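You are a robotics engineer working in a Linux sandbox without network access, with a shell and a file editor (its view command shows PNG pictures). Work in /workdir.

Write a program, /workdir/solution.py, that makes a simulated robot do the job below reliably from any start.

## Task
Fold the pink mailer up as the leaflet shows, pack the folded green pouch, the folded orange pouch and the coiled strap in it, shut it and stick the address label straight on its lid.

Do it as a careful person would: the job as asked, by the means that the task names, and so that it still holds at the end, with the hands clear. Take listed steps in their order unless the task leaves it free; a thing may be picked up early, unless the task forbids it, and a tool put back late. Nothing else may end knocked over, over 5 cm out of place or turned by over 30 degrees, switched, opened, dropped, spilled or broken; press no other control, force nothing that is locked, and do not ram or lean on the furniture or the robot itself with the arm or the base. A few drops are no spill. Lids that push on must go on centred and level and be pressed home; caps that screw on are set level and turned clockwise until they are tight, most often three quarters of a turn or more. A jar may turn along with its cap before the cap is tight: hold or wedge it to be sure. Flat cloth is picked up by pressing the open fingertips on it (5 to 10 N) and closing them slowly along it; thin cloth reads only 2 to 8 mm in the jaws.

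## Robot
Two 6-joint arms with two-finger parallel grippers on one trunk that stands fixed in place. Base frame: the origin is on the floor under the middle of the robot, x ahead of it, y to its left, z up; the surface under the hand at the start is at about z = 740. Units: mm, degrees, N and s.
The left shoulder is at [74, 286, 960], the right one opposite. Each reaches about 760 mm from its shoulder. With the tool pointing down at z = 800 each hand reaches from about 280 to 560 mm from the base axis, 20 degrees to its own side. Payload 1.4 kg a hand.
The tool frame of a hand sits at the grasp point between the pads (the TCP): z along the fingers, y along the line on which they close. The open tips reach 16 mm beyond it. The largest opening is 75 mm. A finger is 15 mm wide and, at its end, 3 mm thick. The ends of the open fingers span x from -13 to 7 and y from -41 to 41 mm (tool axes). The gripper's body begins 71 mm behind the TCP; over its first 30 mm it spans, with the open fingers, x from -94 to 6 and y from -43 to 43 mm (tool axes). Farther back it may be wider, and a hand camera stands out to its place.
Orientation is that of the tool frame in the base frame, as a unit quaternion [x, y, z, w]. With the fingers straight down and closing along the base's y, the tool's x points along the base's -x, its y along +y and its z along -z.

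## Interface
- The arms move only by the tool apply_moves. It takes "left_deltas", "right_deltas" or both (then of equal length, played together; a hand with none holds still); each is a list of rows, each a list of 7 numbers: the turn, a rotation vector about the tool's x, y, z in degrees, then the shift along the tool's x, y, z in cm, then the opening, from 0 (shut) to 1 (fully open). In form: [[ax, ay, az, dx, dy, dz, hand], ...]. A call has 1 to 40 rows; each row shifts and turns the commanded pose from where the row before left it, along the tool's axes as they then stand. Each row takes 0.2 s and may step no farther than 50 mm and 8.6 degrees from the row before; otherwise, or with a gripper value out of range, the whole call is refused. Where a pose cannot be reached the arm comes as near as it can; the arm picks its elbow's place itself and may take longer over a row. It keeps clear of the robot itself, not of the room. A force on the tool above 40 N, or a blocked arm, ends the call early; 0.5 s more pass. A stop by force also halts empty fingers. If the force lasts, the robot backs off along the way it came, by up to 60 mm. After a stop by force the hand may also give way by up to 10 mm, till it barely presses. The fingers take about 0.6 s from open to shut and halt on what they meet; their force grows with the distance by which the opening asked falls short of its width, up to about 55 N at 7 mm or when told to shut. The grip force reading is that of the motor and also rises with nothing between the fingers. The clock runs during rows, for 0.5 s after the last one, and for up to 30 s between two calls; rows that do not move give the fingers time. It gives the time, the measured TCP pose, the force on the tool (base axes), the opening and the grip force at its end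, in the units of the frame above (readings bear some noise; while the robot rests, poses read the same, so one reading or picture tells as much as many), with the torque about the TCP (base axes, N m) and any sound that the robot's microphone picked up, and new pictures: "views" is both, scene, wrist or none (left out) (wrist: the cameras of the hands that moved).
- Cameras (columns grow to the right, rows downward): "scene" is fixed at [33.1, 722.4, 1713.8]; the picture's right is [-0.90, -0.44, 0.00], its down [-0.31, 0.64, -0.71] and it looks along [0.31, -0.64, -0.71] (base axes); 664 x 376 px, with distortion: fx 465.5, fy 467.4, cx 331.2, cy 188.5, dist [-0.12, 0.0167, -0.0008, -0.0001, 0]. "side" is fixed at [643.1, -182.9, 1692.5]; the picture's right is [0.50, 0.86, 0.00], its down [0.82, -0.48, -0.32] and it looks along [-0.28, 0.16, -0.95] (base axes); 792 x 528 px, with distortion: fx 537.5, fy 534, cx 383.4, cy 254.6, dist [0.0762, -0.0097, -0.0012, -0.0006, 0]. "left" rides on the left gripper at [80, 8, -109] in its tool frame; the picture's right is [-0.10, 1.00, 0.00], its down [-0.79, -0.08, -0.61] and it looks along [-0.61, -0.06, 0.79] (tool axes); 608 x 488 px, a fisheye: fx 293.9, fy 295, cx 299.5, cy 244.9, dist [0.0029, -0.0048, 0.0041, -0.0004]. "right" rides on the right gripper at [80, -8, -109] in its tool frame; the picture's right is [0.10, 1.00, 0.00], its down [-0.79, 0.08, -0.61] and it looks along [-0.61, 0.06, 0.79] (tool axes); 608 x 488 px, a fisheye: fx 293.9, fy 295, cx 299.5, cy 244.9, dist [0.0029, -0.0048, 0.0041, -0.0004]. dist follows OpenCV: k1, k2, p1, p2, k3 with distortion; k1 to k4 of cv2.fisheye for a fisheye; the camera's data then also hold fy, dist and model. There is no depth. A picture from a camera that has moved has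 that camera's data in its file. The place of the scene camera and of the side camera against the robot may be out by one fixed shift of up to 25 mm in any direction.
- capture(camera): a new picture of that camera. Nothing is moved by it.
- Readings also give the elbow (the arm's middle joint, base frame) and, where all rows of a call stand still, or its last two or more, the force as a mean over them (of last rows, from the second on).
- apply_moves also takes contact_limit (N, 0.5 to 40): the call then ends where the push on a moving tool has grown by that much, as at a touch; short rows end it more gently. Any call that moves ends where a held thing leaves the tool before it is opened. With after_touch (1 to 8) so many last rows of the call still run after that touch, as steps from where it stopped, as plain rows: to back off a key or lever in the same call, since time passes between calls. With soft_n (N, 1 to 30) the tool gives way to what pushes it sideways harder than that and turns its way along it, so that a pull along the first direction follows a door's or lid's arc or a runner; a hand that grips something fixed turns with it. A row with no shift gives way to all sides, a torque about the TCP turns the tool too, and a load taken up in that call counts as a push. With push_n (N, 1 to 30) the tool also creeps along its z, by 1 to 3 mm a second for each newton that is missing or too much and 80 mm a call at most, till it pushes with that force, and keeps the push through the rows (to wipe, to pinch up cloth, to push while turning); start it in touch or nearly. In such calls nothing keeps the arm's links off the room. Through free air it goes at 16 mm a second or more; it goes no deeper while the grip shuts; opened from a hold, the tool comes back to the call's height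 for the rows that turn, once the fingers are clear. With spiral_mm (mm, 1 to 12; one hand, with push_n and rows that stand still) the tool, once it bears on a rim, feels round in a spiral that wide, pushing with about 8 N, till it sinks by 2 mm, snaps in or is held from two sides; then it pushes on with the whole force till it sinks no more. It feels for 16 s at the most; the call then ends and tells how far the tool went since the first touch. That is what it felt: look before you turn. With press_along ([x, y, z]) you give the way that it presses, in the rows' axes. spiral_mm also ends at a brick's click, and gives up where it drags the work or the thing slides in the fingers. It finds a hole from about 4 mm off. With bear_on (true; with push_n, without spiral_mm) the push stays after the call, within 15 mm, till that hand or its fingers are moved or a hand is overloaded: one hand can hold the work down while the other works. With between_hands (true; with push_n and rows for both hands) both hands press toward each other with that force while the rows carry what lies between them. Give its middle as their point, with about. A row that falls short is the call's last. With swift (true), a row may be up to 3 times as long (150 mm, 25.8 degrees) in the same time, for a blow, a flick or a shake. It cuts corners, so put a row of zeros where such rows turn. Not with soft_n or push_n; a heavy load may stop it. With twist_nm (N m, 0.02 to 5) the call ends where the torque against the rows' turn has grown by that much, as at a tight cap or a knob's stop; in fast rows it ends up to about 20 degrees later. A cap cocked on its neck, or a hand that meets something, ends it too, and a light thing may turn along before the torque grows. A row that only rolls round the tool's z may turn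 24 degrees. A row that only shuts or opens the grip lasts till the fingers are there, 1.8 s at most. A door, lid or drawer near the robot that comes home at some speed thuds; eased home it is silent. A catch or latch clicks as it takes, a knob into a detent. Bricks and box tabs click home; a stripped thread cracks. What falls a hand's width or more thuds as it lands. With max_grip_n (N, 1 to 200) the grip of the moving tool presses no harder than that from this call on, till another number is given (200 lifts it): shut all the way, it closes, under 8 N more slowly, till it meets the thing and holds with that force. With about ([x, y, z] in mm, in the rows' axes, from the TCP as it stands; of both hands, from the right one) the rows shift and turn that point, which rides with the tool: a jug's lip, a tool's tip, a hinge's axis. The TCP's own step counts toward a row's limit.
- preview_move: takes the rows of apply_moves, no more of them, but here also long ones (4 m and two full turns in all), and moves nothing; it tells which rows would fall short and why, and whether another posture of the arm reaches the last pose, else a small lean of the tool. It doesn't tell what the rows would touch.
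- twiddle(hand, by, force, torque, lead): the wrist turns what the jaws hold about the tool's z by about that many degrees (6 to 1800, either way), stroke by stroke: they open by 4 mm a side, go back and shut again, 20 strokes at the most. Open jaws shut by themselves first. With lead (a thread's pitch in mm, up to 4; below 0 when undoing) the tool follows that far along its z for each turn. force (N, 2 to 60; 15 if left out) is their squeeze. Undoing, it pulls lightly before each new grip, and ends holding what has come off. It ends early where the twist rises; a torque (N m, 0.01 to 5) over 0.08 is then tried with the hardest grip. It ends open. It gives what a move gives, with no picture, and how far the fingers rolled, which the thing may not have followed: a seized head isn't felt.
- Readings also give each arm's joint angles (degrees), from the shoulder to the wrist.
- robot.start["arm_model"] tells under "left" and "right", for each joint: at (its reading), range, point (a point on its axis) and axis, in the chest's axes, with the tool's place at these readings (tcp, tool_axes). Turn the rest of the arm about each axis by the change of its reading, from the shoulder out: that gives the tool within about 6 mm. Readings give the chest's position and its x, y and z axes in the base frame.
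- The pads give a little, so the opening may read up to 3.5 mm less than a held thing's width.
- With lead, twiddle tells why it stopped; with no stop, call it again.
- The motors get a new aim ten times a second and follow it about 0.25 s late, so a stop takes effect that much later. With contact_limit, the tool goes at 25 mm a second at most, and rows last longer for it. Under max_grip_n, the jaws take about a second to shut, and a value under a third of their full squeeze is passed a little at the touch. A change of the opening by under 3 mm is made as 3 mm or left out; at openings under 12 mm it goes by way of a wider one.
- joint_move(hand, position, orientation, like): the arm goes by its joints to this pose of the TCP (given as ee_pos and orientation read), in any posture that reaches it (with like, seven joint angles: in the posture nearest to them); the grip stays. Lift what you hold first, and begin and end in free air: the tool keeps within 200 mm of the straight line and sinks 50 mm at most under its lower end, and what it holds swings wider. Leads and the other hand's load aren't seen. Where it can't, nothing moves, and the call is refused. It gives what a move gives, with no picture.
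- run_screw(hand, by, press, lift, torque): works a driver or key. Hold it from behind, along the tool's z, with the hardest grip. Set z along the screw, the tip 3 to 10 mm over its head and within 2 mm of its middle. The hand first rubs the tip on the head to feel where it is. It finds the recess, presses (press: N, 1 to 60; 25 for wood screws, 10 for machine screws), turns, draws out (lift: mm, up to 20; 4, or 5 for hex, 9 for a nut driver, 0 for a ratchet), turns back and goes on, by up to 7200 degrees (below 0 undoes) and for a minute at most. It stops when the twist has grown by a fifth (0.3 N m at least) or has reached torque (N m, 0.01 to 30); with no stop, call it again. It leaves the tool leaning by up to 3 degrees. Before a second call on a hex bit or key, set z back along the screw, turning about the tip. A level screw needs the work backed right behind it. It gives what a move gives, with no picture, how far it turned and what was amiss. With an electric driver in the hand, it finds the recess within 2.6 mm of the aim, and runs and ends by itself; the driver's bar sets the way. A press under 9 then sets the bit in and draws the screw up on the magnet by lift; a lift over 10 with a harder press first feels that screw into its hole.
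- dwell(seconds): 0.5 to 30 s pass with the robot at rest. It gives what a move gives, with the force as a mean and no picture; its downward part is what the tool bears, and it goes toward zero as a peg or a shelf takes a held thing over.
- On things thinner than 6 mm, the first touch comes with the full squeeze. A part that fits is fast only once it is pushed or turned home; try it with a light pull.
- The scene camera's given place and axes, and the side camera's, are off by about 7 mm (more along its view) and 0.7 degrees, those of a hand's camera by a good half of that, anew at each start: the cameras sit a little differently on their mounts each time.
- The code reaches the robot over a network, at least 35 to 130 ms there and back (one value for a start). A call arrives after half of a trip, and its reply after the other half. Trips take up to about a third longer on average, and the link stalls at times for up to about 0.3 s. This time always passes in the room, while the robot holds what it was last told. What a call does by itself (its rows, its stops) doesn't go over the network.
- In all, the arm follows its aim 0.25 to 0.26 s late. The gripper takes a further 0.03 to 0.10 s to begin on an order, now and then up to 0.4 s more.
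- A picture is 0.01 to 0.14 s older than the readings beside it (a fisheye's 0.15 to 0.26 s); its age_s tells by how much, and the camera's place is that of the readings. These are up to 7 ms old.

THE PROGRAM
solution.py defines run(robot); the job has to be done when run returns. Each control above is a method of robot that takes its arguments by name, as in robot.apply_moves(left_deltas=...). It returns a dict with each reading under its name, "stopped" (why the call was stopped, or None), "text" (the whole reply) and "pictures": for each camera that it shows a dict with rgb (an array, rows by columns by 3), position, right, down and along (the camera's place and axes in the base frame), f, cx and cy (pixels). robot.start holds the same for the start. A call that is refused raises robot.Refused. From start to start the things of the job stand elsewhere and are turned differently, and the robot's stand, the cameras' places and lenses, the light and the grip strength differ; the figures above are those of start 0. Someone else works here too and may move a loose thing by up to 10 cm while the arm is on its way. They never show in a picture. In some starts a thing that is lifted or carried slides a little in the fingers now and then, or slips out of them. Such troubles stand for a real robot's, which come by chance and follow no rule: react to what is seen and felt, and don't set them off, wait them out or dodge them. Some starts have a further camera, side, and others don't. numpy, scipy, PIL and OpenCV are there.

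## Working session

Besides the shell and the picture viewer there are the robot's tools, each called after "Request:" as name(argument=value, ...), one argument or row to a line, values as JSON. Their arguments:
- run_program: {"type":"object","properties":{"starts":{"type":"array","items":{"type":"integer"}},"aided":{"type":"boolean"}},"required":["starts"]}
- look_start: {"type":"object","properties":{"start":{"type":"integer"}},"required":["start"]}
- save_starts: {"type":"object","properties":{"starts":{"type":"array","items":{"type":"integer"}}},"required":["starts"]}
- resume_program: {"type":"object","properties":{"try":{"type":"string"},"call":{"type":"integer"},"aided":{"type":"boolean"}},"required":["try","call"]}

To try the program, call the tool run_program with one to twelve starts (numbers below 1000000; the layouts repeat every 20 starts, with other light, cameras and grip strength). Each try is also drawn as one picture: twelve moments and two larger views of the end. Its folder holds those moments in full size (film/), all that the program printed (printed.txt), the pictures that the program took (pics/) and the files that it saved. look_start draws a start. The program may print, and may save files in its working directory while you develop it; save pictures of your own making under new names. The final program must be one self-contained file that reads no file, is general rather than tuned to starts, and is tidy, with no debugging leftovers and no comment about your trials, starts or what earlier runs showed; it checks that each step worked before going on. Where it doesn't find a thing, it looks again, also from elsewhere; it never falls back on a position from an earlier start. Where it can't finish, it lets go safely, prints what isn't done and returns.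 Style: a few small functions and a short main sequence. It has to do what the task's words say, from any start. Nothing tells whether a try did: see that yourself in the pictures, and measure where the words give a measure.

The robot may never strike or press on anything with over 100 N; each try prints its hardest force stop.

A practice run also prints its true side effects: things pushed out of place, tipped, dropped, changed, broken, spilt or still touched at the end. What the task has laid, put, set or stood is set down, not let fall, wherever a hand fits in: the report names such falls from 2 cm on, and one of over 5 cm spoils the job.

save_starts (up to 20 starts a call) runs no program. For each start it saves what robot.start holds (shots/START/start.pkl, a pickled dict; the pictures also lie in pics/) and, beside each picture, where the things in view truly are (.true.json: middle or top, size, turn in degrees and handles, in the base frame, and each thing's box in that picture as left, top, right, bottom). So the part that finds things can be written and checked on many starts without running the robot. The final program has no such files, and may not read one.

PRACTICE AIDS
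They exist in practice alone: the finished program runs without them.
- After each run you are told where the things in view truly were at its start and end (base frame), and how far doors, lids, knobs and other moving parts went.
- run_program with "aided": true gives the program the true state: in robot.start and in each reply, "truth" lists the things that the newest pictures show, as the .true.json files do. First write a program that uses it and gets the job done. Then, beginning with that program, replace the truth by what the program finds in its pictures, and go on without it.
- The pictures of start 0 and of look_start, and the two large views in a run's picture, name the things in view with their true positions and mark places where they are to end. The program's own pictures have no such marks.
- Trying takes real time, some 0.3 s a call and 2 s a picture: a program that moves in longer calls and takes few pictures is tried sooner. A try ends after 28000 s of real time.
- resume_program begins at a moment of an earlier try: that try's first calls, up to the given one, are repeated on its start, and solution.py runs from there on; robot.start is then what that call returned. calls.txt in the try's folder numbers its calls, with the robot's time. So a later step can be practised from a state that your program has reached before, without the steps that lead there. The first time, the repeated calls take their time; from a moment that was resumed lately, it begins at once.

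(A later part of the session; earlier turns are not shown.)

```bash
cd /workdir; cat src/f_close.py
```

```text
# ---------------------------------------------------------------- the lid

def lid_frame(lid):
    return hinge(np.r_[0, LID_HINGE], X, lid)


def lid_point(lid, radius, off=0):
    """(v, z) of a point on the lid, this far from its hinge and off its outer face."""
    return LID_HINGE + radius * polar(lid + 90) + off * polar(lid)


def tuck_point(lid, tuck, radius, off):
    return lid_point(lid, LID_LENGTH) + radius * polar(lid + tuck + 90) + off * polar(lid + tuck)


def fold_wing(job, s):
    def at(angle, off=5, force=0, radius=38):
        c, n = polar(angle)
        radial, onward = np.array([c, -n, 0]), np.array([-n, -c, 0])
        point = place(lid_frame(job.angles["lid"] + c * force * 4), np.r_[85, LID_HINGE] + 54 * Z + radius * radial - off * onward)
        along = slant(np.interp(angle, (0, 150), (52, 56)), np.interp(angle, (-20, 0, 70, 160), (0, 8, 45, 85)))
        return job.way(s, point, along, force=force * onward)
    grab(job, -s)
    job.travel(s, at(90, 90, radius=60))
    job.go(s, at(0, 16, radius=95), at(0, 16))
    job.push(s, [at(a, 5, min(2.8, a / 8)) for a in range(0, 161, 10)], 70)
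    job.wait(2.5, s)
    job.push(s, [at(a) for a in (135, 110, 85, 65)] + [at(60, 30, radius=80)], 90, 1.2)
    job.angles["wing", s] = 93
    ungrab(job, -s)
    job.rest(-s)
    job.look(s, {("wing", s): (0, 110), "lid": (-25, 25)})


def drag(job, box):
    """Slide the tray by the hand that holds its front wall."""
    way = unloaded(job.arms[LEFT].goal)
    moved = way._replace(pose=box @ inv(job.box) @ way.pose)
    job.go(LEFT, way, moved, moved._replace(load=wrench(moved.pose, -12 * Z)), speed=50, spin=15)
    job.box = box


def crease_tuck(job):
    """Pinch the tuck and turn it about its crease."""
    def at(tuck, lid, gap=0, moment=0, back=0):
        frame = lid_frame(job.angles["lid"] + lid) @ hinge(np.array([0, 56.6, 171.9]), X, tuck)
        way = job.way(RIGHT, place(frame, (58, 56.6, 203.9 + back)), frame[:3, :3] @ lean(20), OUT, gap, (0, moment / 0.11, 0))
        lever = (place(job.box @ frame, (58, 56.6, 171.9)) - place(way.pose, TIP)) / 1000
        return way._replace(load=way.load + np.r_[0, 0, 0, job.box[:3, 0] * moment + np.cross(lever, way.load[:3])])
    grab(job, LEFT)
    job.travel(RIGHT, job.way(RIGHT, (150, -20, 250), lean(20, 35), OUT, 60))
    job.go(RIGHT, at(45, -15, 60, back=75), at(25, -3, 60, back=45), at(20, 0, 60))
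    job.go(RIGHT, *[at(20, 0)] * 5, max_grip_n=15)
    if job.gap(RIGHT) > 0.8:
        job.push(RIGHT, [at(tuck, lid, moment=0.19) for tuck, lid in ((40, -3), (65, -8), (88, -16), (108, -26))], 100, 1, 30)
        job.wait(2)
        job.push(RIGHT, [at(85, -10, moment=0.08), at(65, -3), at(65, -3, 40), at(65, -3, 40, back=45)], 100, 1, 30)
    else:
        job.go(RIGHT, at(20, 0, 60), at(25, -3, 60, back=45), at(45, -15, 60, back=75))
    job.go(RIGHT, job.way(RIGHT, (140, -50, 230), lean(25, 35), OUT), max_grip_n=200)
    ungrab(job, LEFT)
    job.rest(LEFT)
    job.look(RIGHT, {"tuck": (0, 110), "lid": (-25, 25)})


def nose(job, lid, tuck, force, forward, off=2.5, radius=12, u=10, inward=18, gap=30, tilt=0):
    """The fingertip nearer the robot on the tuck's outer face."""
    R = rot(X, forward)
    return job.way(RIGHT, (u, *tuck_point(lid, tuck, radius, off)), R @ lean(inward), R @ OUT, gap,
                   -force * np.r_[0, polar(tilt)[::-1]], -Y)


def bend_tuck(job):
    """Press the tuck far over, so that it stays square to the lid."""
    def at(lid, tuck, force, off=3.5, radius=40):
        lid += lean_back
        return nose(job, lid, tuck, force, np.interp(lid + tuck, (60, 150), (25, 62)), off, radius, 35, 22, 0, 90 - lid - tuck)
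    start, lean_back = job.angles["tuck"], job.angles["lid"] + 4
    grab(job, LEFT)
    if job.box[0, 3] < 405:
        drag(job, flat(420, job.box[1, 3], -90))
    job.travel(RIGHT, job.way(RIGHT, (140, -40, 235), lean(25, 35), OUT))
    job.go(RIGHT, at(-4, start, 0, 30, 50), at(-4, start, 0, 12))
    job.push(RIGHT, [at(np.interp(a, (58, 80, 100, 150), (-4, 5, 3, -13)), a, min(4.6, (a - start) * 0.09))
                     for a in np.linspace(start, 155, 11)])
    job.wait(2.5)
    job.push(RIGHT, [at(-6, 130, 1), at(-4, 105, 0), at(-4, 85, 0), at(-4, 80, 0, 20)], 70)
    job.go(RIGHT, job.way(RIGHT, (140, -40, 215), lean(25, 35), OUT))
    ungrab(job, LEFT)
    job.rest(LEFT)
    job.look(RIGHT, {"tuck": (30, 120), "lid": (-25, 25)})
    job.done.add("tuck")


def shut_lid(job):
    """Lower the lid with one finger on it and one on the tuck, steer the tuck inside, and press the lid home."""
    def wedge(lid, tuck, on_lid, on_tuck, force, off=2.5):
        a, b = lid_point(lid, LID_LENGTH - on_lid, off), tuck_point(lid, tuck, on_tuck, off)
        R = rot(X, np.degrees(np.arctan2(*(a - b)[::-1])))
        return job.way(RIGHT, (10, *(a + b) / 2), R @ lean(18), R @ OUT, np.linalg.norm(a - b), (0, 0, -force))

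    def top(lid, force, forward=-5, off=2.5):
        return job.way(RIGHT, (10, *lid_point(lid, LID_LENGTH - 30, off)), rot(X, forward) @ lean(18), OUT, 50, (0, 0, -force), Y)

    lid, tuck = job.angles["lid"], job.angles["tuck"]
    if lid < 25:
        job.travel(RIGHT, job.way(RIGHT, (130, -10, 215), lean(20, 22), OUT, 30))
        job.go(RIGHT, nose(job, lid, tuck, 0, 22, 18))
        job.go(RIGHT, nose(job, lid, tuck, 0, 22), nose(job, lid + 3, tuck + 4, 5, 21, tilt=14),
               nose(job, max(10, lid + 8), tuck + 10, 5, 17, tilt=10), nose(job, max(20, lid + 10), tuck + 8, 4.3, 11, tilt=3), speed=30)
        job.go(RIGHT, nose(job, max(30, lid + 12), tuck + 5, 3.2, 5), wedge(42, tuck + 3, 20, 20, 2.4), wedge(50, tuck + 3, 20, 20, 2), speed=40)
    else:
        way = wedge(min(lid, 55), tuck, 34, 34, 0, 6)
        job.travel(RIGHT, withdrawn(way, 60))
        job.go(RIGHT, way, speed=60)
    job.go(RIGHT, wedge(50, tuck, 34, 34, 1, 4), wedge(50, tuck, 36, 36, 1.5), speed=30)
    job.go(RIGHT, wedge(52, 105, 36, 36, 1.8), wedge(54, 118, 36, 36, 1.8), speed=30)
    job.go(RIGHT, wedge(62, 118, 35, 33, 2.2), wedge(69, 114, 35, 29, 2.2), speed=30)
    job.go(RIGHT, wedge(72, 112, 35, 28, 3.2), wedge(77, 106, 33, 21, 3.4), speed=20)
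    job.go(RIGHT, top(77, 3.2, 20), top(78, 3.2, 0), speed=20)
    job.go(RIGHT, top(84, 3.5), top(90, 4), speed=20)
    job.go(RIGHT, top(90, 14), speed=30)
    job.wait(1.5)
    job.go(RIGHT, top(90, 0), top(90, 0, off=75))
    job.angles.update(lid=90, tuck=90)
    job.look(RIGHT, {"lid": (0, 92), "tuck": (30, 120)})


def close_mailer(job):
    """Fold the wings and the tuck in, and shut the lid."""
    for s in (LEFT, RIGHT):
        until(job, "fold a wing", lambda: job.angles["wing", s] > 78, fold_wing, s)
    until(job, "crease the tuck", lambda: job.angles["tuck"] > 35, crease_tuck)
    until(job, "fold the tuck", lambda: "tuck" in job.done and job.angles["tuck"] > 68, bend_tuck)
    until(job, "shut the lid", lambda: job.angles["lid"] > 85, shut_lid, tries=4)
    job.angles.update({"lid": 90, "tuck": 90, ("wing", RIGHT): 90, ("wing", LEFT): 90})
    job.fixed.update(CREASES)


# ---------------------------------------------------------------- the label

LABEL_PLACE = flat(19, 0, 0, 0)
LID_TOP = 63.0
Pinch = namedtuple("Pinch", "camera pitch turn")


def label_way(job, frame, pinch, v, z, gap=0):
    """The left hand at the near end of a label, one finger over it and one under."""
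    R = rot(X, -pinch.pitch) @ rot(Z, pinch.turn)
    return job.way(LEFT, (0, v, z), R @ Y, R @ (pinch.camera * X), gap, frame=frame)


def press_way(job, u, v, z, force=0, box=None):
    return job.way(RIGHT, (u, v, z), lean(35, -5), OUT, force=(0, 0, -force), frame=box)


def plan_label(job):
    """A pinch that reaches the label on its feeder, and a pose of the mailer in which it reaches the lid."""
    left, right = job.arms[LEFT], job.arms[RIGHT]
    pinches = [Pinch(*p) for p in block((1, -1), (32, 37, 42), (0, 10, -10, 20, -20))]
    pinches = [p for p in pinches if all(left.reaches(label_way(job, job.things["label"], p, v, z), 4) for v, z in ((-29, 75), (-50, 100)))]
    moves = block((0, 20, 40, 60, 80), (0, -8, -16, -24, -32, -40, 8, 16))

    def cost(option):
        pinch, (ahead, turn) = option
        return (pinch.pitch - 32) / 4 + abs(pinch.turn) / 4 + ahead / 30 + abs(turn) / 8 + (ahead > 0 or turn != 0)

    for pinch, (ahead, turn) in sorted(itertools.product(pinches, moves), key=cost):
        box = job.box @ flat(0, ahead + abs(turn) * 1.2, turn, 0)
        if (job.table.intrusion([(-110, 130, -60, 80)], box) == 0 and right.reaches(press_way(job, 25, 35, LID_TOP, box=box), 6)
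                and all(left.reaches(label_way(job, box @ LABEL_PLACE, pinch, v, z), 7) for v, z in ((-15, 115), (-27, 68), (-50, 72)))):
            return pinch, box
    raise Trouble("the label cannot be brought to the lid")


def push_mailer(job):
    """Push the shut mailer by its front wall with both hands, to where the label can be laid on it."""
    box = plan_label(job)[1]

    def both(*steps):
        return {s: [job.way(s, (78, v, z), lean(24, 18), OUT, frame=frame) for v, z, frame in steps] for s in job.arms}

    job.move(both((-78, 105, job.box), (-76, 28, job.box)))
    job.move(both(*[(-60, 28, blend(job.box, box, t)) for t in np.linspace(0, 1, 4)], (-57, 28, box)), 50, 15)
    job.box = box
    job.move(both((-76, 30, box), (-78, 105, box)))
    job.rest(LEFT)
    job.look(RIGHT)


def see_label(job):
    """Measure the label on its feeder from close above."""
    for _ in range(3):
        label = job.things["label"]
        toward = (job.arms[LEFT].points[0] - label[:3, 3]) * (1, 1, 0)
        ways = (job.way(LEFT, (back, 0, 165), lean(leaning), OUT, 75, frame=flat(*label[:2, 3], np.degrees(np.arctan2(toward[1], toward[0])) + 180 + turn))
                for turn in (0, -35, -70) for leaning, back in ((10, 10), (25, 55), (40, 100)))
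        way = next((way for way in ways if job.arms[LEFT].reaches(way, 6)), None)
        if way:
            job.travel(LEFT, way, max_grip_n=200)
            score, job.things["label"] = find_exactly("label", [job.view(LEFT)], label, 130)
            if score > 0.4 and apart(label, job.things["label"])[0] < 40:
                return
        if not way or score < 0.4:
            locate(job, "label")
    raise Trouble("the label is not seen clearly")


def take_label(job, pinch):
    """Pinch the end that hangs over the feeder and peel the label off."""
    def at(v, z, gap=0):
        return label_way(job, job.things["label"], pinch, v, z, gap)
    job.travel(LEFT, at(-45, 140, 24))
    job.go(LEFT, at(-52, 82, 24))
    job.go(LEFT, at(-45, 76, 24), at(-29, 75, 24), speed=40)
    job.go(LEFT, *[at(-29, 75)] * 5, max_grip_n=30)
    job.go(LEFT, at(-31, 90), at(-35, 115), speed=20)
    job.go(LEFT, at(-35, 150), speed=40)


def label_in_hand(job, pinch):
    """How the label hangs in the fingers over the lid, seen by the other hand, against how it should."""
    job.travel(RIGHT, job.way(RIGHT, (95, 45, 150), lean(12), OUT, 75))
    frame = job.box @ LABEL_PLACE @ pose(rot(X, -pinch.pitch - 4), (0, -15, 125)) @ flat(0, 29, 0, -LOOKS["label"].height)
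    score, seen = find("label", [job.view(RIGHT)], frame, 24, 1.5, np.arange(-30, 31, 1.5), 1)
    if score < 0.3:
        raise Trouble("the label is not in the fingers")
    return inv(frame) @ seen


def stick_label(job):
    """Lay the label on the lid far end first, hold it there while the fingers let go, and press it on."""
    see_label(job)
    pinch, _ = plan_label(job)
    take_label(job, pinch)
    frame = job.box @ LABEL_PLACE

    def at(v, z, gap=0):
        return label_way(job, frame, pinch, v, z, gap)

    job.travel(LEFT, at(-15, 150))
    job.go(LEFT, at(-15, 125))
    slip = label_in_hand(job, pinch)
    frame = frame @ inv(flat(slip[0, 3], np.clip(slip[1, 3], -6, 6), yaw_of(slip), 0))
    job.go(RIGHT, press_way(job, 130, 40, 110))
    job.go(LEFT, at(-15, 108), speed=60)
    job.go(LEFT, at(-15, 101 + (pinch.pitch - 32)), at(-21, 88), at(-26, 76), at(-27, 68), speed=20)
    job.done.add("label laid")
    job.go(RIGHT, press_way(job, 25, 25, 90), press_way(job, 25, 25, 70))
    job.go(RIGHT, press_way(job, 25, 25, 61), press_way(job, 25, 25, 61, 8), speed=30)
    job.go(LEFT, at(-26, 70, 8), at(-25, 72, 12), at(-25, 72, 12), at(-52, 72, 12), speed=20)
    job.go(LEFT, at(-45, 125, 12))
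    job.rest(LEFT)
    for u, v in ((0, 30), (38, 30), (19, 0), (0, -30), (38, -30)):
        job.go(RIGHT, raised(job.arms[RIGHT].goal, 0), raised(job.arms[RIGHT].goal, 12), press_way(job, u, v, 72),
               press_way(job, u, v, 62), press_way(job, u, v, 61, 7), speed=45)
    release(job, RIGHT, 70)
    job.look(RIGHT)


def label_is_on(job):
    """Whether the label is seen lying straight on the lid."""
    if "label laid" not in job.done:
        return False
    job.travel(RIGHT, job.way(RIGHT, (50, 0, 140), lean(15), OUT, 75))
    plane = job.box @ LABEL_PLACE @ pose(p=(0, 0, LID_TOP - LOOKS["label"].height))
    score, seen = find("label", [job.view(RIGHT)], plane, 30, 1.5, np.arange(-30, 31, 1.5), 1)
    job.rest(RIGHT)
    if score < 0.3 or abs(yaw_of(inv(plane) @ seen)) > 10:
        raise Trouble("the label does not lie straight on the lid")
    return True


def label_mailer(job):
    """Stick the address label on the lid."""
    until(job, "bring the mailer within reach", lambda: apart(plan_label(job)[1], job.box)[0] < 1, push_mailer)
    until(job, "stick the label on", lambda: label_is_on(job), stick_label)


def pack(job):
    """Pack the green pouch, the orange pouch and the strap."""
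    for name in ITEMS:
        until(job, f"pack the {name}", lambda: name in job.done, pack_item, name, tries=4)


STAGES = (survey, make_room, fold_walls, fold_sides, pack, close_mailer, label_mailer)


def run(robot):
    cv2.setNumThreads(1)
    job, left = Job(robot), list(STAGES)
    try:
        while left:
            left[0](job)
            left.pop(0)
        print("The mailer is folded, packed, shut and labelled.")
    except Trouble as trouble:
        print(f"Stopped: {trouble}. Not done: {', '.join(stage.__name__.replace('_', ' ') for stage in left)}.")
        try:
            job.let_go()
        except Trouble as further:
            print(f"The hands could not be drawn back fully: {further}.")
```

```bash
cd /workdir; cat src/devtail.py; cat src/build.sh; cat tmp/sub.py tmp/env.py tmp/dry.py
```

```text
import functools, glob, os, pickle, sys, time, traceback, types

np.set_printoptions(precision=1, suppress=True, linewidth=250)
LOG, TRACE = open("log.txt", "w", buffering=1), open("trace.txt", "w", buffering=1)
D = types.SimpleNamespace(calls=0, truth={}, fresh={}, depth=0, job=None, stage=0, last={}, shown={})
TRUE_NAMES = {"green pouch": "folded green pouch", "orange pouch": "folded orange pouch", "strap": "coiled strap", "label": "address label", "mailer": "pink mailer"}


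def log(*a):
    line = f"{D.calls:3d} {D.job.reading['time_s']:5.0f} " + " " * D.depth + " ".join(map(str, a))
    print(line, file=LOG); print(line, file=TRACE)


def tname(n):
    n = n.replace('pink mailer ', ''); s = 1 if n.startswith('right ') else -1 if n.startswith('left ') else 0
    if s:
        n = n.split(' ', 1)[1]
        return ({'outer wall': 'outer', 'wall top': 'top', 'inner wall': 'inner', 'lid wing': 'wing'}.get(n, n), s)
    return {'front wall': 'front', 'back wall': 'back', 'tuck flap': 'tuck'}.get(n, n)


def short(k):
    if isinstance(k, tuple):
        return "RL"[k[1] < 0] + {'outer': 'out', 'inner': 'inn', 'front ear': 'fe', 'back ear': 'be'}.get(k[0], k[0])
    return k


def true_angles(T):
    return {tname(n): t['now'] for n, t in T.items() if 'now' in t and tname(n) in FLAT}


def true_frame(name):
    t = D.truth.get(TRUE_NAMES[name])
    return t and flat(*t['centre'][:2], t['yaw'])


def xyy(T):
    return f"({T[0,3]:.0f},{T[1,3]:.0f},{yaw_of(T):.0f})"


def state():
    job, A, fresh = D.job, true_angles(D.truth), true_angles(D.fresh)
    M = true_frame("mailer")
    text = xyy(job.box) + (" err" + xyy(inv(M) @ job.box) if M is not None else "")
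    for k in CREASES:
        e, t = job.angles[k], fresh.get(k)
        now = (round(e / 3), None if t is None else round(t / 3))
        if (abs(e) > 1 or t and abs(t) > 1) and (D.shown.get(k) != now) and not (k in job.fixed and (t is None or abs(t - e) < 5)):
            text += f" {short(k)}={e:.0f}" + ("" if t is None or abs(t - e) < 3 else f"[{t:.0f}]")
        D.shown[k] = now
    return text


def wrap(owner, name):
    def deco(f):
        old = owner[name] if isinstance(owner, dict) else getattr(owner, name)
        new = functools.wraps(old)(lambda *a, **k: f(old, *a, **k))
        owner.__setitem__(name, new) if isinstance(owner, dict) else setattr(owner, name, new)
    return deco


def caller():
    names = [f"{f.name}:{f.lineno}" for f in traceback.extract_stack() if f.name not in ("<lambda>", "_", "call", "play", "move", "go", "push", "step_log")]
    return ">".join(names[-2:]) if names[-1].split(":")[0] in ("travel", "wait", "hold", "release", "curl", "uncurl", "grab", "ungrab") else names[-1]


@wrap(Job, "call")
def _(old, job, control, **k):
    D.calls += 1
    try:
        r = old(job, control, **k)
    except Trouble:
        D.calls -= 1
        raise
    D.fresh = {t['name']: t for t in r.get('truth') or []}
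    D.truth.update(D.fresh)
    extra = [l[:230] for l in r['text'].split('\n') if l and not l.startswith(('time_s', 'left_', 'right_', 'chest', 'left joints allow', 'right joints allow', 'stops so far'))]
    if extra and control == "apply_moves":
        log("..", caller(), extra)
    if control == "apply_moves" and job.box is not None:
        text = f"{D.calls:3d} {r['time_s']:5.0f}      > {caller()}"
        for s, arm in job.arms.items():
            if arm.name + "_deltas" in k:
                T, G = inv(job.box) @ arm.true_pose(), inv(job.box) @ arm.goal.pose
                text += (f" | {arm.name[0]} {place(T, TIP).round()} e{(place(T, TIP) - place(G, TIP)).round()} {apart(T, G)[1]:.0f}d"
                         f" F{(job.box[:3, :3].T @ r[arm.name + '_ft_force']).round()} g{r[arm.name + '_finger_gap']}")
        now = {short(k): round(a) for k, a in true_angles(D.fresh).items()}
        m = D.fresh.get("pink mailer")
        if m:
            now["box"] = (round(m['centre'][0]), round(m['centre'][1]), round(m['yaw']), round(m['tilt']))
        text += " | " + " ".join(f"{k}={v}" for k, v in now.items() if D.last.get(k, 0) != v)
        D.last.update(now)
        print(text.replace(". ", " ").replace(".]", "]").replace("  ", " "), file=TRACE)
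    return r


def keep(view, tag):
    job = D.job
    picture = {k: v for k, v in view.picture.items() if k != "rgb"}
    cv2.imwrite(f"v{D.calls:03d}_{tag}.jpg", view.picture["rgb"][..., ::-1], [cv2.IMWRITE_JPEG_QUALITY, 95, cv2.IMWRITE_JPEG_SAMPLING_FACTOR, cv2.IMWRITE_JPEG_SAMPLING_FACTOR_444])
    pickle.dump(dict(picture=picture, camera=view.camera, clear=np.packbits(view.clear), box=job.box, angles=job.angles, fixed=job.fixed,
                     truth=D.truth, things=job.things, where=caller()), open(f"v{D.calls:03d}_{tag}.pkl", "wb"))


@wrap(Job, "view")
def _(old, job, s):
    view = old(job, s)
    keep(view, job.arms[s].name)
    return view


@wrap(Job, "look")
def _(old, job, *a, **k):
    old(job, *a, **k)
    log("look", state())


@wrap(Job, "let_go")
def _(old, job):
    for name, view in zip(("scene", "side"), job.fixed_views()):
        keep(view, name)
    old(job)


@wrap(globals(), "fit_outline")
def _(old, *a):
    out = old(*a)
    (log if out[4] < 0.7 or out[3] < 61 else lambda *a: print(*a, file=TRACE))("fit", out[3], round(out[4], 2), xyy(out[1]))
    return out


@wrap(globals(), "solve_errors")
def _(old, job, sightings):
    out = old(job, sightings)
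    log("solve", out[-11:], state(), *[(arm.camera @ inv(arm.mount))[:3, 3] for arm in job.arms.values()])
    return out


@wrap(globals(), "find")
def _(old, name, views, plane, radius, step, *a):
    score, T = old(name, views, plane, radius, step, *a)
    M = true_frame(name)
    D.found = f"{name} {score:.2f} {xyy(T)}" + ("" if M is None else " err" + xyy(inv(M) @ T))
    if radius > 10:
        (log if name in ("mailer", "label") or radius > 200 or score < 0.45 else lambda *a: print(*a, file=TRACE))("find", D.found)
    else:
        print("fine", D.found, file=TRACE)
    return score, T


@wrap(globals(), "choose_stations")
def _(old, job):
    old(job)
    log("stations", *map(xyy, job.stations))


@wrap(globals(), "pick")
def _(old, *a):
    frame, grip = old(*a)
    log("picked", D.found, xyy(frame), tuple(grip), D.job.gap(RIGHT))
    return frame, grip


def save():
    robot, D.job.robot = D.job.robot, None
    D.job.reading = {k: v for k, v in D.job.reading.items() if k != "pictures"}
    pickle.dump((D.job, D.stage, D.truth), open(f"state{D.calls:03d}.pkl", "wb"))
    D.job.robot = robot


def step_log(old, job, *a, **k):
    if D.depth == 0:
        save()
    log(old.__name__.upper(), *[x for x in a if isinstance(x, (int, str))])
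    D.depth += 1
    try:
        return old(job, *a, **k)
    except Trouble as trouble:
        log("TROUBLE", trouble)
        raise
    finally:
        D.depth -= 1


for _name in DEV_STEPS if "DEV_STEPS" in globals() else """calibrate set_aside slide_blank curl_side lift_back bend_back shove lift_front bend_front fold_ears roll_side seat_side
        pack_item fold_wing crease_tuck bend_tuck shut_lid push_mailer stick_label""".split():
    if _name in globals():
        wrap(globals(), _name)(step_log)


def staged(k, stage):
    @functools.wraps(stage)
    def go(job):
        D.stage = k
        save()
        if stage.__name__ == STOP:
            raise Trouble("dev stop")
        stage(job)
    return go


_module = sys.modules["sol"] = types.ModuleType("sol")
_module.__dict__.update(globals())
for _class in (Job, Arm, View, Table, Way):
    _class.__module__ = "sol"
STAGES = tuple(staged(k, stage) for k, stage in enumerate(STAGES))
_run, _Job = run, Job


def run(robot):
    global Job, STAGES
    start = int(re.search(r"start(\d+)", os.getcwd()).group(1))
    if "arm_model" in robot.start and robot.start["time_s"] < 0.05:
        pickle.dump(robot.start, open("start.pkl", "wb"))
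        D.job = _Job(robot)
        D.truth.update({t['name']: t for t in robot.start.get('truth') or []})
    else:
        folder, D.calls = RESUME[start]
        D.job, D.stage, D.truth = pickle.load(open(f"/workdir/runs/{folder}_start{start}/state{D.calls:03d}.pkl", "rb"))
        first = pickle.load(open(f"/workdir/runs/{folder}_start{start}/start.pkl", "rb"))
        pickle.dump(first, open("start.pkl", "wb"))
        robot.start["pictures"] = first["pictures"]
        D.job.robot, STAGES = robot, STAGES[D.stage:]
    Job = lambda robot: D.job
    t0 = time.process_time()
    try:
        _run(robot)
    except Exception:
        log(traceback.format_exc())
        print("CRASH", traceback.format_exc()[-300:])
    log("END cpu", round(time.process_time() - t0), state() if D.job.box is not None else "")
#!/bin/sh
# build.sh [dev [RESUME [STOP]]] -> solution.py
cd /workdir/src; cat a_base.py b_vision.py c_job.py d_place.py e_fold.py f_close.py > main.py
if [ "$1" = dev ]; then (cat main.py; echo; echo "RESUME = ${2:-None}; STOP = '$3'"; cat devtail.py) > ../solution.py; else cp main.py ../solution.py; fi
def sub(f,a,b,n=1):
    f=f if '/' in f else '/workdir/src/'+{x[0]:x for x in ('a_base.py','b_vision.py','c_job.py','d_place.py','e_fold.py','f_close.py')}.get(f,f)
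    s=open(f).read(); assert s.count(a)>=1,(f,a); assert n==0 or s.count(a)==1,('many',f,a); open(f,'w').write(s.replace(a,b))
import sys,os,pickle,glob,json,types,time
sys.path.insert(0,'/workdir/tmp'); from mont import mont
os.chdir('/workdir'); os.system('cd src; cat a_base.py b_vision.py c_job.py d_place.py e_fold.py f_close.py > main.py')
exec(compile(open('src/main.py').read(),'main','exec'))
np.set_printoptions(precision=1,suppress=True,linewidth=200)
_m=sys.modules['sol']=types.ModuleType('sol'); _m.__dict__.update(globals())
def xyy(T): return f"({T[0,3]:.0f},{T[1,3]:.0f},{yaw_of(T):.0f})"
def state(run,S,call=None):
    f=sorted(glob.glob(f'runs/{run:03d}_start{S}/state*.pkl'))[-1] if call is None else f'runs/{run:03d}_start{S}/state{call:03d}.pkl'
    return pickle.load(open(f,'rb'))
def loadview(f):
    d=pickle.load(open(f[:-4]+'.pkl','rb')); p=dict(d['picture'],rgb=cv2.imread(f[:-4]+'.jpg')[...,::-1].copy()); v=View(p,d['camera'])
    v.clear=np.unpackbits(d['clear'])[:v.clear.size].reshape(v.clear.shape); return v,d
def overlay(v,box,ang,cam=None):
    im=v.picture['rgb'][...,::-1].copy(); im[v.clear==0]=im[v.clear==0]//4*3; c0=v.camera
    if cam is not None: v.camera=cam
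    ch,px,n,b=outline_points(v,box,ang); v.camera=c0
    for p in px+n*b[:,None]: cv2.circle(im,tuple(np.int32(p*16)),20,(0,255,0),-1,cv2.LINE_AA,4)
    return im
def surveyed(run,S):
    fs=sorted(glob.glob(f'runs/{run:03d}_start{S}/state*.pkl')); job=pickle.load(open(fs[2],'rb'))[0]; n=int(fs[2][-7:-4])
    V=[loadview(f)[0] for f in sorted(glob.glob(f'runs/{run:03d}_start{S}/v*.jpg')) if 41<int(f.split('/v')[-1][:3])<=n]
    job.table=Table(V+[v for v,_ in job.views],job.box,job.things); return job
# dry run of src/main.py with stubbed vision: python tmp/dry.py START [hits]
exec(open('/workdir/tmp/env.py').read())
import traceback,inspect
from scipy.spatial import ConvexHull
from scipy.spatial.transform import Rotation as Rot
np.set_printoptions(precision=0,suppress=True,linewidth=200)
S=int(sys.argv[1]); HITS='hits' in sys.argv; VERB='v' in sys.argv
st=pickle.load(open(f'shots/{S}/start.pkl','rb')); TR={}
for f in glob.glob(f'shots/{S}/pics/*.true.json'): TR.update({t['name']:t for t in json.load(open(f))['things']})
NM={"green pouch": "folded green pouch", "orange pouch": "folded orange pouch", "strap": "coiled strap", "label": "address label", "mailer": "pink mailer"}
W={k:flat(*TR[n]['centre'][:2],TR[n]['yaw']) for k,n in NM.items()}
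RUN=[int(f[5:8]) for f in sorted(glob.glob(f'runs/*_start{S}/state000.pkl')) if len(glob.glob(f[:-7]+'*.pkl'))>2]
SJ=surveyed(RUN[0],S) if RUN else None
if SJ: W=dict(SJ.things,mailer=SJ.box)
def where():
    n=[f"{f.name}:{f.lineno}" for f in traceback.extract_stack() if f.filename=='main' and f.name not in('call','play','move','go','push','until','run','<lambda>','<genexpr>')]
    return '>'.join(n[1:][-3:] or n)
def stack(): return [f.name for f in traceback.extract_stack()]
class Fake:
    class Refused(Exception): pass
    def __init__(s):
        s.start=st; s.A={h:Arm(st,k) for h,k in(('right',1),('left',-1))}; s.t=0; s.n=0
    def reply(s,**k):
        r=dict(text='',stopped=None,time_s=s.t,**k); s.n+=1
        for h,a in s.A.items():
            r[h+'_ee_pos']=a.command[:3,3]; r[h+'_orientation']=Rot.from_matrix(a.command[:3,:3]).as_quat(); r[h+'_joint angles']=np.insert(a.joints,2,0); r[h+'_finger_gap']=a.gap; r[h+'_ft_force']=np.zeros(3)
        return r
    def apply_moves(s,**k):
        for h,a in s.A.items():
            rows=k.get(h+'_deltas')
            if not rows: continue
            assert len(rows)<=40; n=len(rows)
            for r in rows:
                assert np.linalg.norm(r[:3])<8.6 and np.linalg.norm(r[3:6])<5,r
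                a.command=a.command@pose(rot(np.array(r[:3]),1),np.array(r[3:6])*10); a.gap=r[6]*75
            a.joints=a.inverse(a.command,a.joints)[0]
        s.t+=n*.2+.6; r=s.reply()
        if 'roll_side' in stack(): r['text']='heard: click, click'
        return r
    def capture(s,camera): s.t+=.1; return s.reply(pictures={camera:st['pictures'][camera]})
    def joint_move(s,**k): return s.reply()
def grid(poly,step=4):
    P=np.array(poly,float); lo,hi=P.min(0),P.max(0)
    out=[(u,v,CARD/2) for u in np.arange(lo[0],hi[0],step) for v in np.arange(lo[1],hi[1],step) if cv2.pointPolygonTest(P.astype(np.float32),(u,v),False)>0]
    return np.vstack([out,rim(poly,3,CARD/2)])
GRID={n:grid(p[3]) for n,p in PANELS.items()}
def cyl(a,b,r,n=10):
    a,b=np.array(a,float),np.array(b,float); d=unit(b-a); e=unit(np.cross(d,[.3,.5,.8])); f=np.cross(d,e)
    return [p+r*(np.cos(t)*e+np.sin(t)*f) for p in(a,b) for t in np.arange(n)*2*np.pi/n]
def parts(arm,q,T,gap):
    g=gap/2; H={}
    for s in(1,-1):
        H[f'tip{s:+d}']=block((-6,7),(s*g,s*(g+2.8)),(16,))+block((-33,7),(s*g,s*(g+7)),(-9,))
        H[f'fin{s:+d}']=block((-33,7),(s*g,s*(g+7)),(-9,))+block((-94,7),(s*g,s*(g+27)),(-50,-62))
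    H['body']=block((-94,7),(-48,48),(-65,-101)); H['neck']=cyl((-44,0,-100),(-44,0,-166),32)
    H['cam']=block((62,105),(-25,25),(-100,-135)); H['stalk']=block((0,70),(-15,15),(-112,-130))
    H={k:place(T,v) for k,v in H.items()}
    F,P,A=arm.forward(q); E=T@inv(F); P=place(E,P); A=A@E[:3,:3].T; o=place(T,[-44,0,-166])
    H['wrist']=np.array(cyl(o-40*A[4],o+75*A[4],30)); H['fore']=np.array(cyl(P[3],P[2],36))
    return H
def hull_gap(A,B):
    D=(A[:,None]-B[None]).reshape(-1,3); x=D[np.argmin((D**2).sum(1))]; best=-99
    for _ in range(40):
        n=np.linalg.norm(x)
        if n<.05: break
        d=D@x/n; s=D[d.argmin()]; best=max(best,d.min())
        if n-best<.5: break
        e=s-x; x=x+e*np.clip(-x@e/(e@e),0,1)
    return max(best,-1)
def near(A,B,lim=20):
    best=(99,'')
    for k1,V1 in A.items():
        for k2,V2 in B.items():
            if (V1.min(0)-V2.max(0)).max()<lim and (V2.min(0)-V1.max(0)).max()<lim: best=min(best,(round(hull_gap(V1,V2)),k1+'|'+k2))
    return best
REC=[]; jf=Arm.joints_for
def joints_for(arm,way,q):
    out=jf(arm,way,q); REC.append((arm.side,way,out)); return out
Arm.joints_for=joints_for; mv=Job.move
def move(job,routes,*a,**k):
    REC.clear(); now={s:(arm.goal,arm.joints) for s,arm in job.arms.items()}; mv(job,routes,*a,**k); bad={}; n=len(routes); N=len(REC)//n
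    def note(key,v,lim,*more):
        if v<lim: bad[key]=min(bad.get(key,(999,)),(round(v),*more))
    for i in range(N):
        for s,way,q in REC[i*n:i*n+n]:
            arm=job.arms[s]; now[s]=(way,q); m=np.minimum(q-arm.limits[:,0],arm.limits[:,1]-q)
            note(arm.name[0]+':ik',m.min(),4,f'j{m.argmin()}',i)
            if apart(arm.forward(q)[0],way.pose)[0]>25 and not way.load.any(): note(arm.name[0]+':far',-1,0,i)
        if i%2 and i<N-1: continue
        H={s:parts(job.arms[s],q,w.pose,w.gap) for s,(w,q) in now.items()}
        for s in routes:
            h='lr'[s>0]; V=np.vstack(list(H[s].values())); note(h+':bar',np.hypot(np.maximum(V[:,0]-110,0),np.maximum(np.abs(V[:,2]-890)-30,0)).min(),45,i); note(h+':pole',np.hypot(V[:,0],V[:,1]).min(),120,i)
            for p in('body','cam','wrist','fore'): note(h+':table',H[s][p][:,2].min()-740,10 if VERB else 3,p,i)
            v,key=near(H[s],{'feeder':place(W['label'],block((-60,60),(-16,102),(0,75)))}); note(h+':feeder',v,8,key,i)
            if job.table is not None and job.table.obstacles is not None:
                O=job.table.obstacles[:-len(job.table.feeder)]
                O=O[np.linalg.norm(O[:,None]-job.table.feeder[None],axis=2).min(1)>90]
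                if len(O): low=V[V[:,2]<900]; low=low-X*(low[:,2:]-740)*.3; len(low) and note(h+':leaflet',np.linalg.norm(low[:,None,:2]-O[None,::3,:2],axis=2).min(),12,i)
            if HITS and job.box is not None:
                F=panel_frames(job.angles)
                for p,V in H[s].items():
                    if p[:3]=='tip' and 'travel' not in stack(): continue
                    V=place(inv(job.box),V); lo,hi=V.min(0)-12,V.max(0)+12; eq=None
                    for name,G in GRID.items():
                        P=place(F[name],G); P=P[((P>lo)&(P<hi)).all(1)]
                        if len(P):
                            eq=ConvexHull(V).equations if eq is None else eq
                            note(h+':'+(name if isinstance(name,str) else 'LR'[name[1]>0]+name[0]),(P@eq[:,:3].T+eq[:,3]).max(1).min()-1.35,(1 if p[:3] in('fin',) and 'travel' not in stack() else 7),p,i)
        v,key=near(H[1],H[-1]); note('ARMS',v,14 if VERB else 4,key,i)
    if bad and 'wait' not in stack(): print('   ',where(),f'n={N}',' '.join(f"{k}={','.join(map(str,v))}" for k,v in bad.items()))
Job.move=move
EXPECT={'curl_side':lambda j,s:{('inner',s):10},'lift_back':lambda j,s:{'back':35},'lift_front':lambda j,s:{'front':42},'shove':lambda j,s:{'back':82},'crease_tuck':lambda j,s:{'tuck':58},'bend_tuck':lambda j,s:{'tuck':82},'fold_ears':lambda j,s:{'back':80,'front':78}}
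def look(job,s,unsure=None):
    job.rest(s); job.view(s)
    for n in stack():
        if n in EXPECT: job.angles.update(EXPECT[n](job,s))
Job.look=look
Job.view=lambda job,s:(job.wait(.2,s),job.call('capture',camera=job.arms[s].name))[1] and None
Job.fixed_views=lambda job:[]
def gap(job,s):
    n=stack(); fr=[f for f in inspect.stack(0) if f.function in('holds','pack_item')]
    if 'curl' in n: return 66
    if 'grab' in n or 'crease_tuck' in n or 'roll_side' in n: return 2.2
    if fr: return 2*ITEMS[fr[0].frame.f_locals['name']].half_size[1]-2
    return job.arms[s].gap
Job.gap=gap
fa=felt_angle
felt_angle=lambda job,end:fa(job,end)*0+150
Arm.true_pose0=Arm.true_pose
def tp(arm,q=None,*a):
    return arm.goal.pose if q is None and hasattr(arm,'goal') else arm.true_pose0(q,*a)
Arm.true_pose=tp
def find(name,views,plane,radius,*a):
    n=stack()
    if 'label_in_hand' in n or 'label_is_on' in n: return .6,plane
    if 'set_aside' in n or 'pack_item' in n: return .6,plane
    return .6,W[name]
find_exactly=lambda name,views,plane,radius:find(name,views,plane,radius)
def calibrate(job):
    for s,count in ((RIGHT,5),(LEFT,5),(RIGHT,1)):
        park(job,-s); ways=viewpoints(job,s,count)
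        if len(ways)<count: print('    viewpoints',s,len(ways))
        for way in ways: job.travel(s,way); job.view(s)
    job.sightings+=[0]*11
T0=Table
def Table(views,box,things):
    if SJ: return SJ.table
    A={a.name:a for a in(Arm(st,1),Arm(st,-1))}; V=[]
    for cam,p in st['pictures'].items():
        V.append(View(p,camera_pose(p),[x for h,a in A.items() for x in (a.solids(75)[2:-2] if h==cam else a.solids(75))]))
    return T0(V,box,things)
fake=Fake()
for name in """choose_stations pick set_aside slide_blank curl_side lift_back bend_back shove lift_front bend_front fold_ears roll_side seat_side pack_item fold_wing crease_tuck bend_tuck shut_lid push_mailer stick_label""".split():
    def mk(f,name):
        def g(job,*a,**k):
            if VERB or name in('set_aside','slide_blank','push_mailer'): print(f'{fake.t:4.0f} {fake.n}',name,*[x for x in a if isinstance(x,(int,str))],xyy(job.box))
            out=f(job,*a,**k)
            if name=='choose_stations': print('stations',*map(xyy,job.stations))
            if name=='pick' and VERB: print('   grip',xyy(out[0]),tuple(out[1]))
            if name=='set_aside': print('   ->',xyy(job.things[a[0]]))
            return out
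        return g
    if name in globals(): globals()[name]=mk(globals()[name],name)
print('== start',S,{k:xyy(v) for k,v in W.items()}); t0=time.time(); run(fake); print('time',round(fake.t),'calls',fake.n,'cpu',round(time.time()-t0))
```

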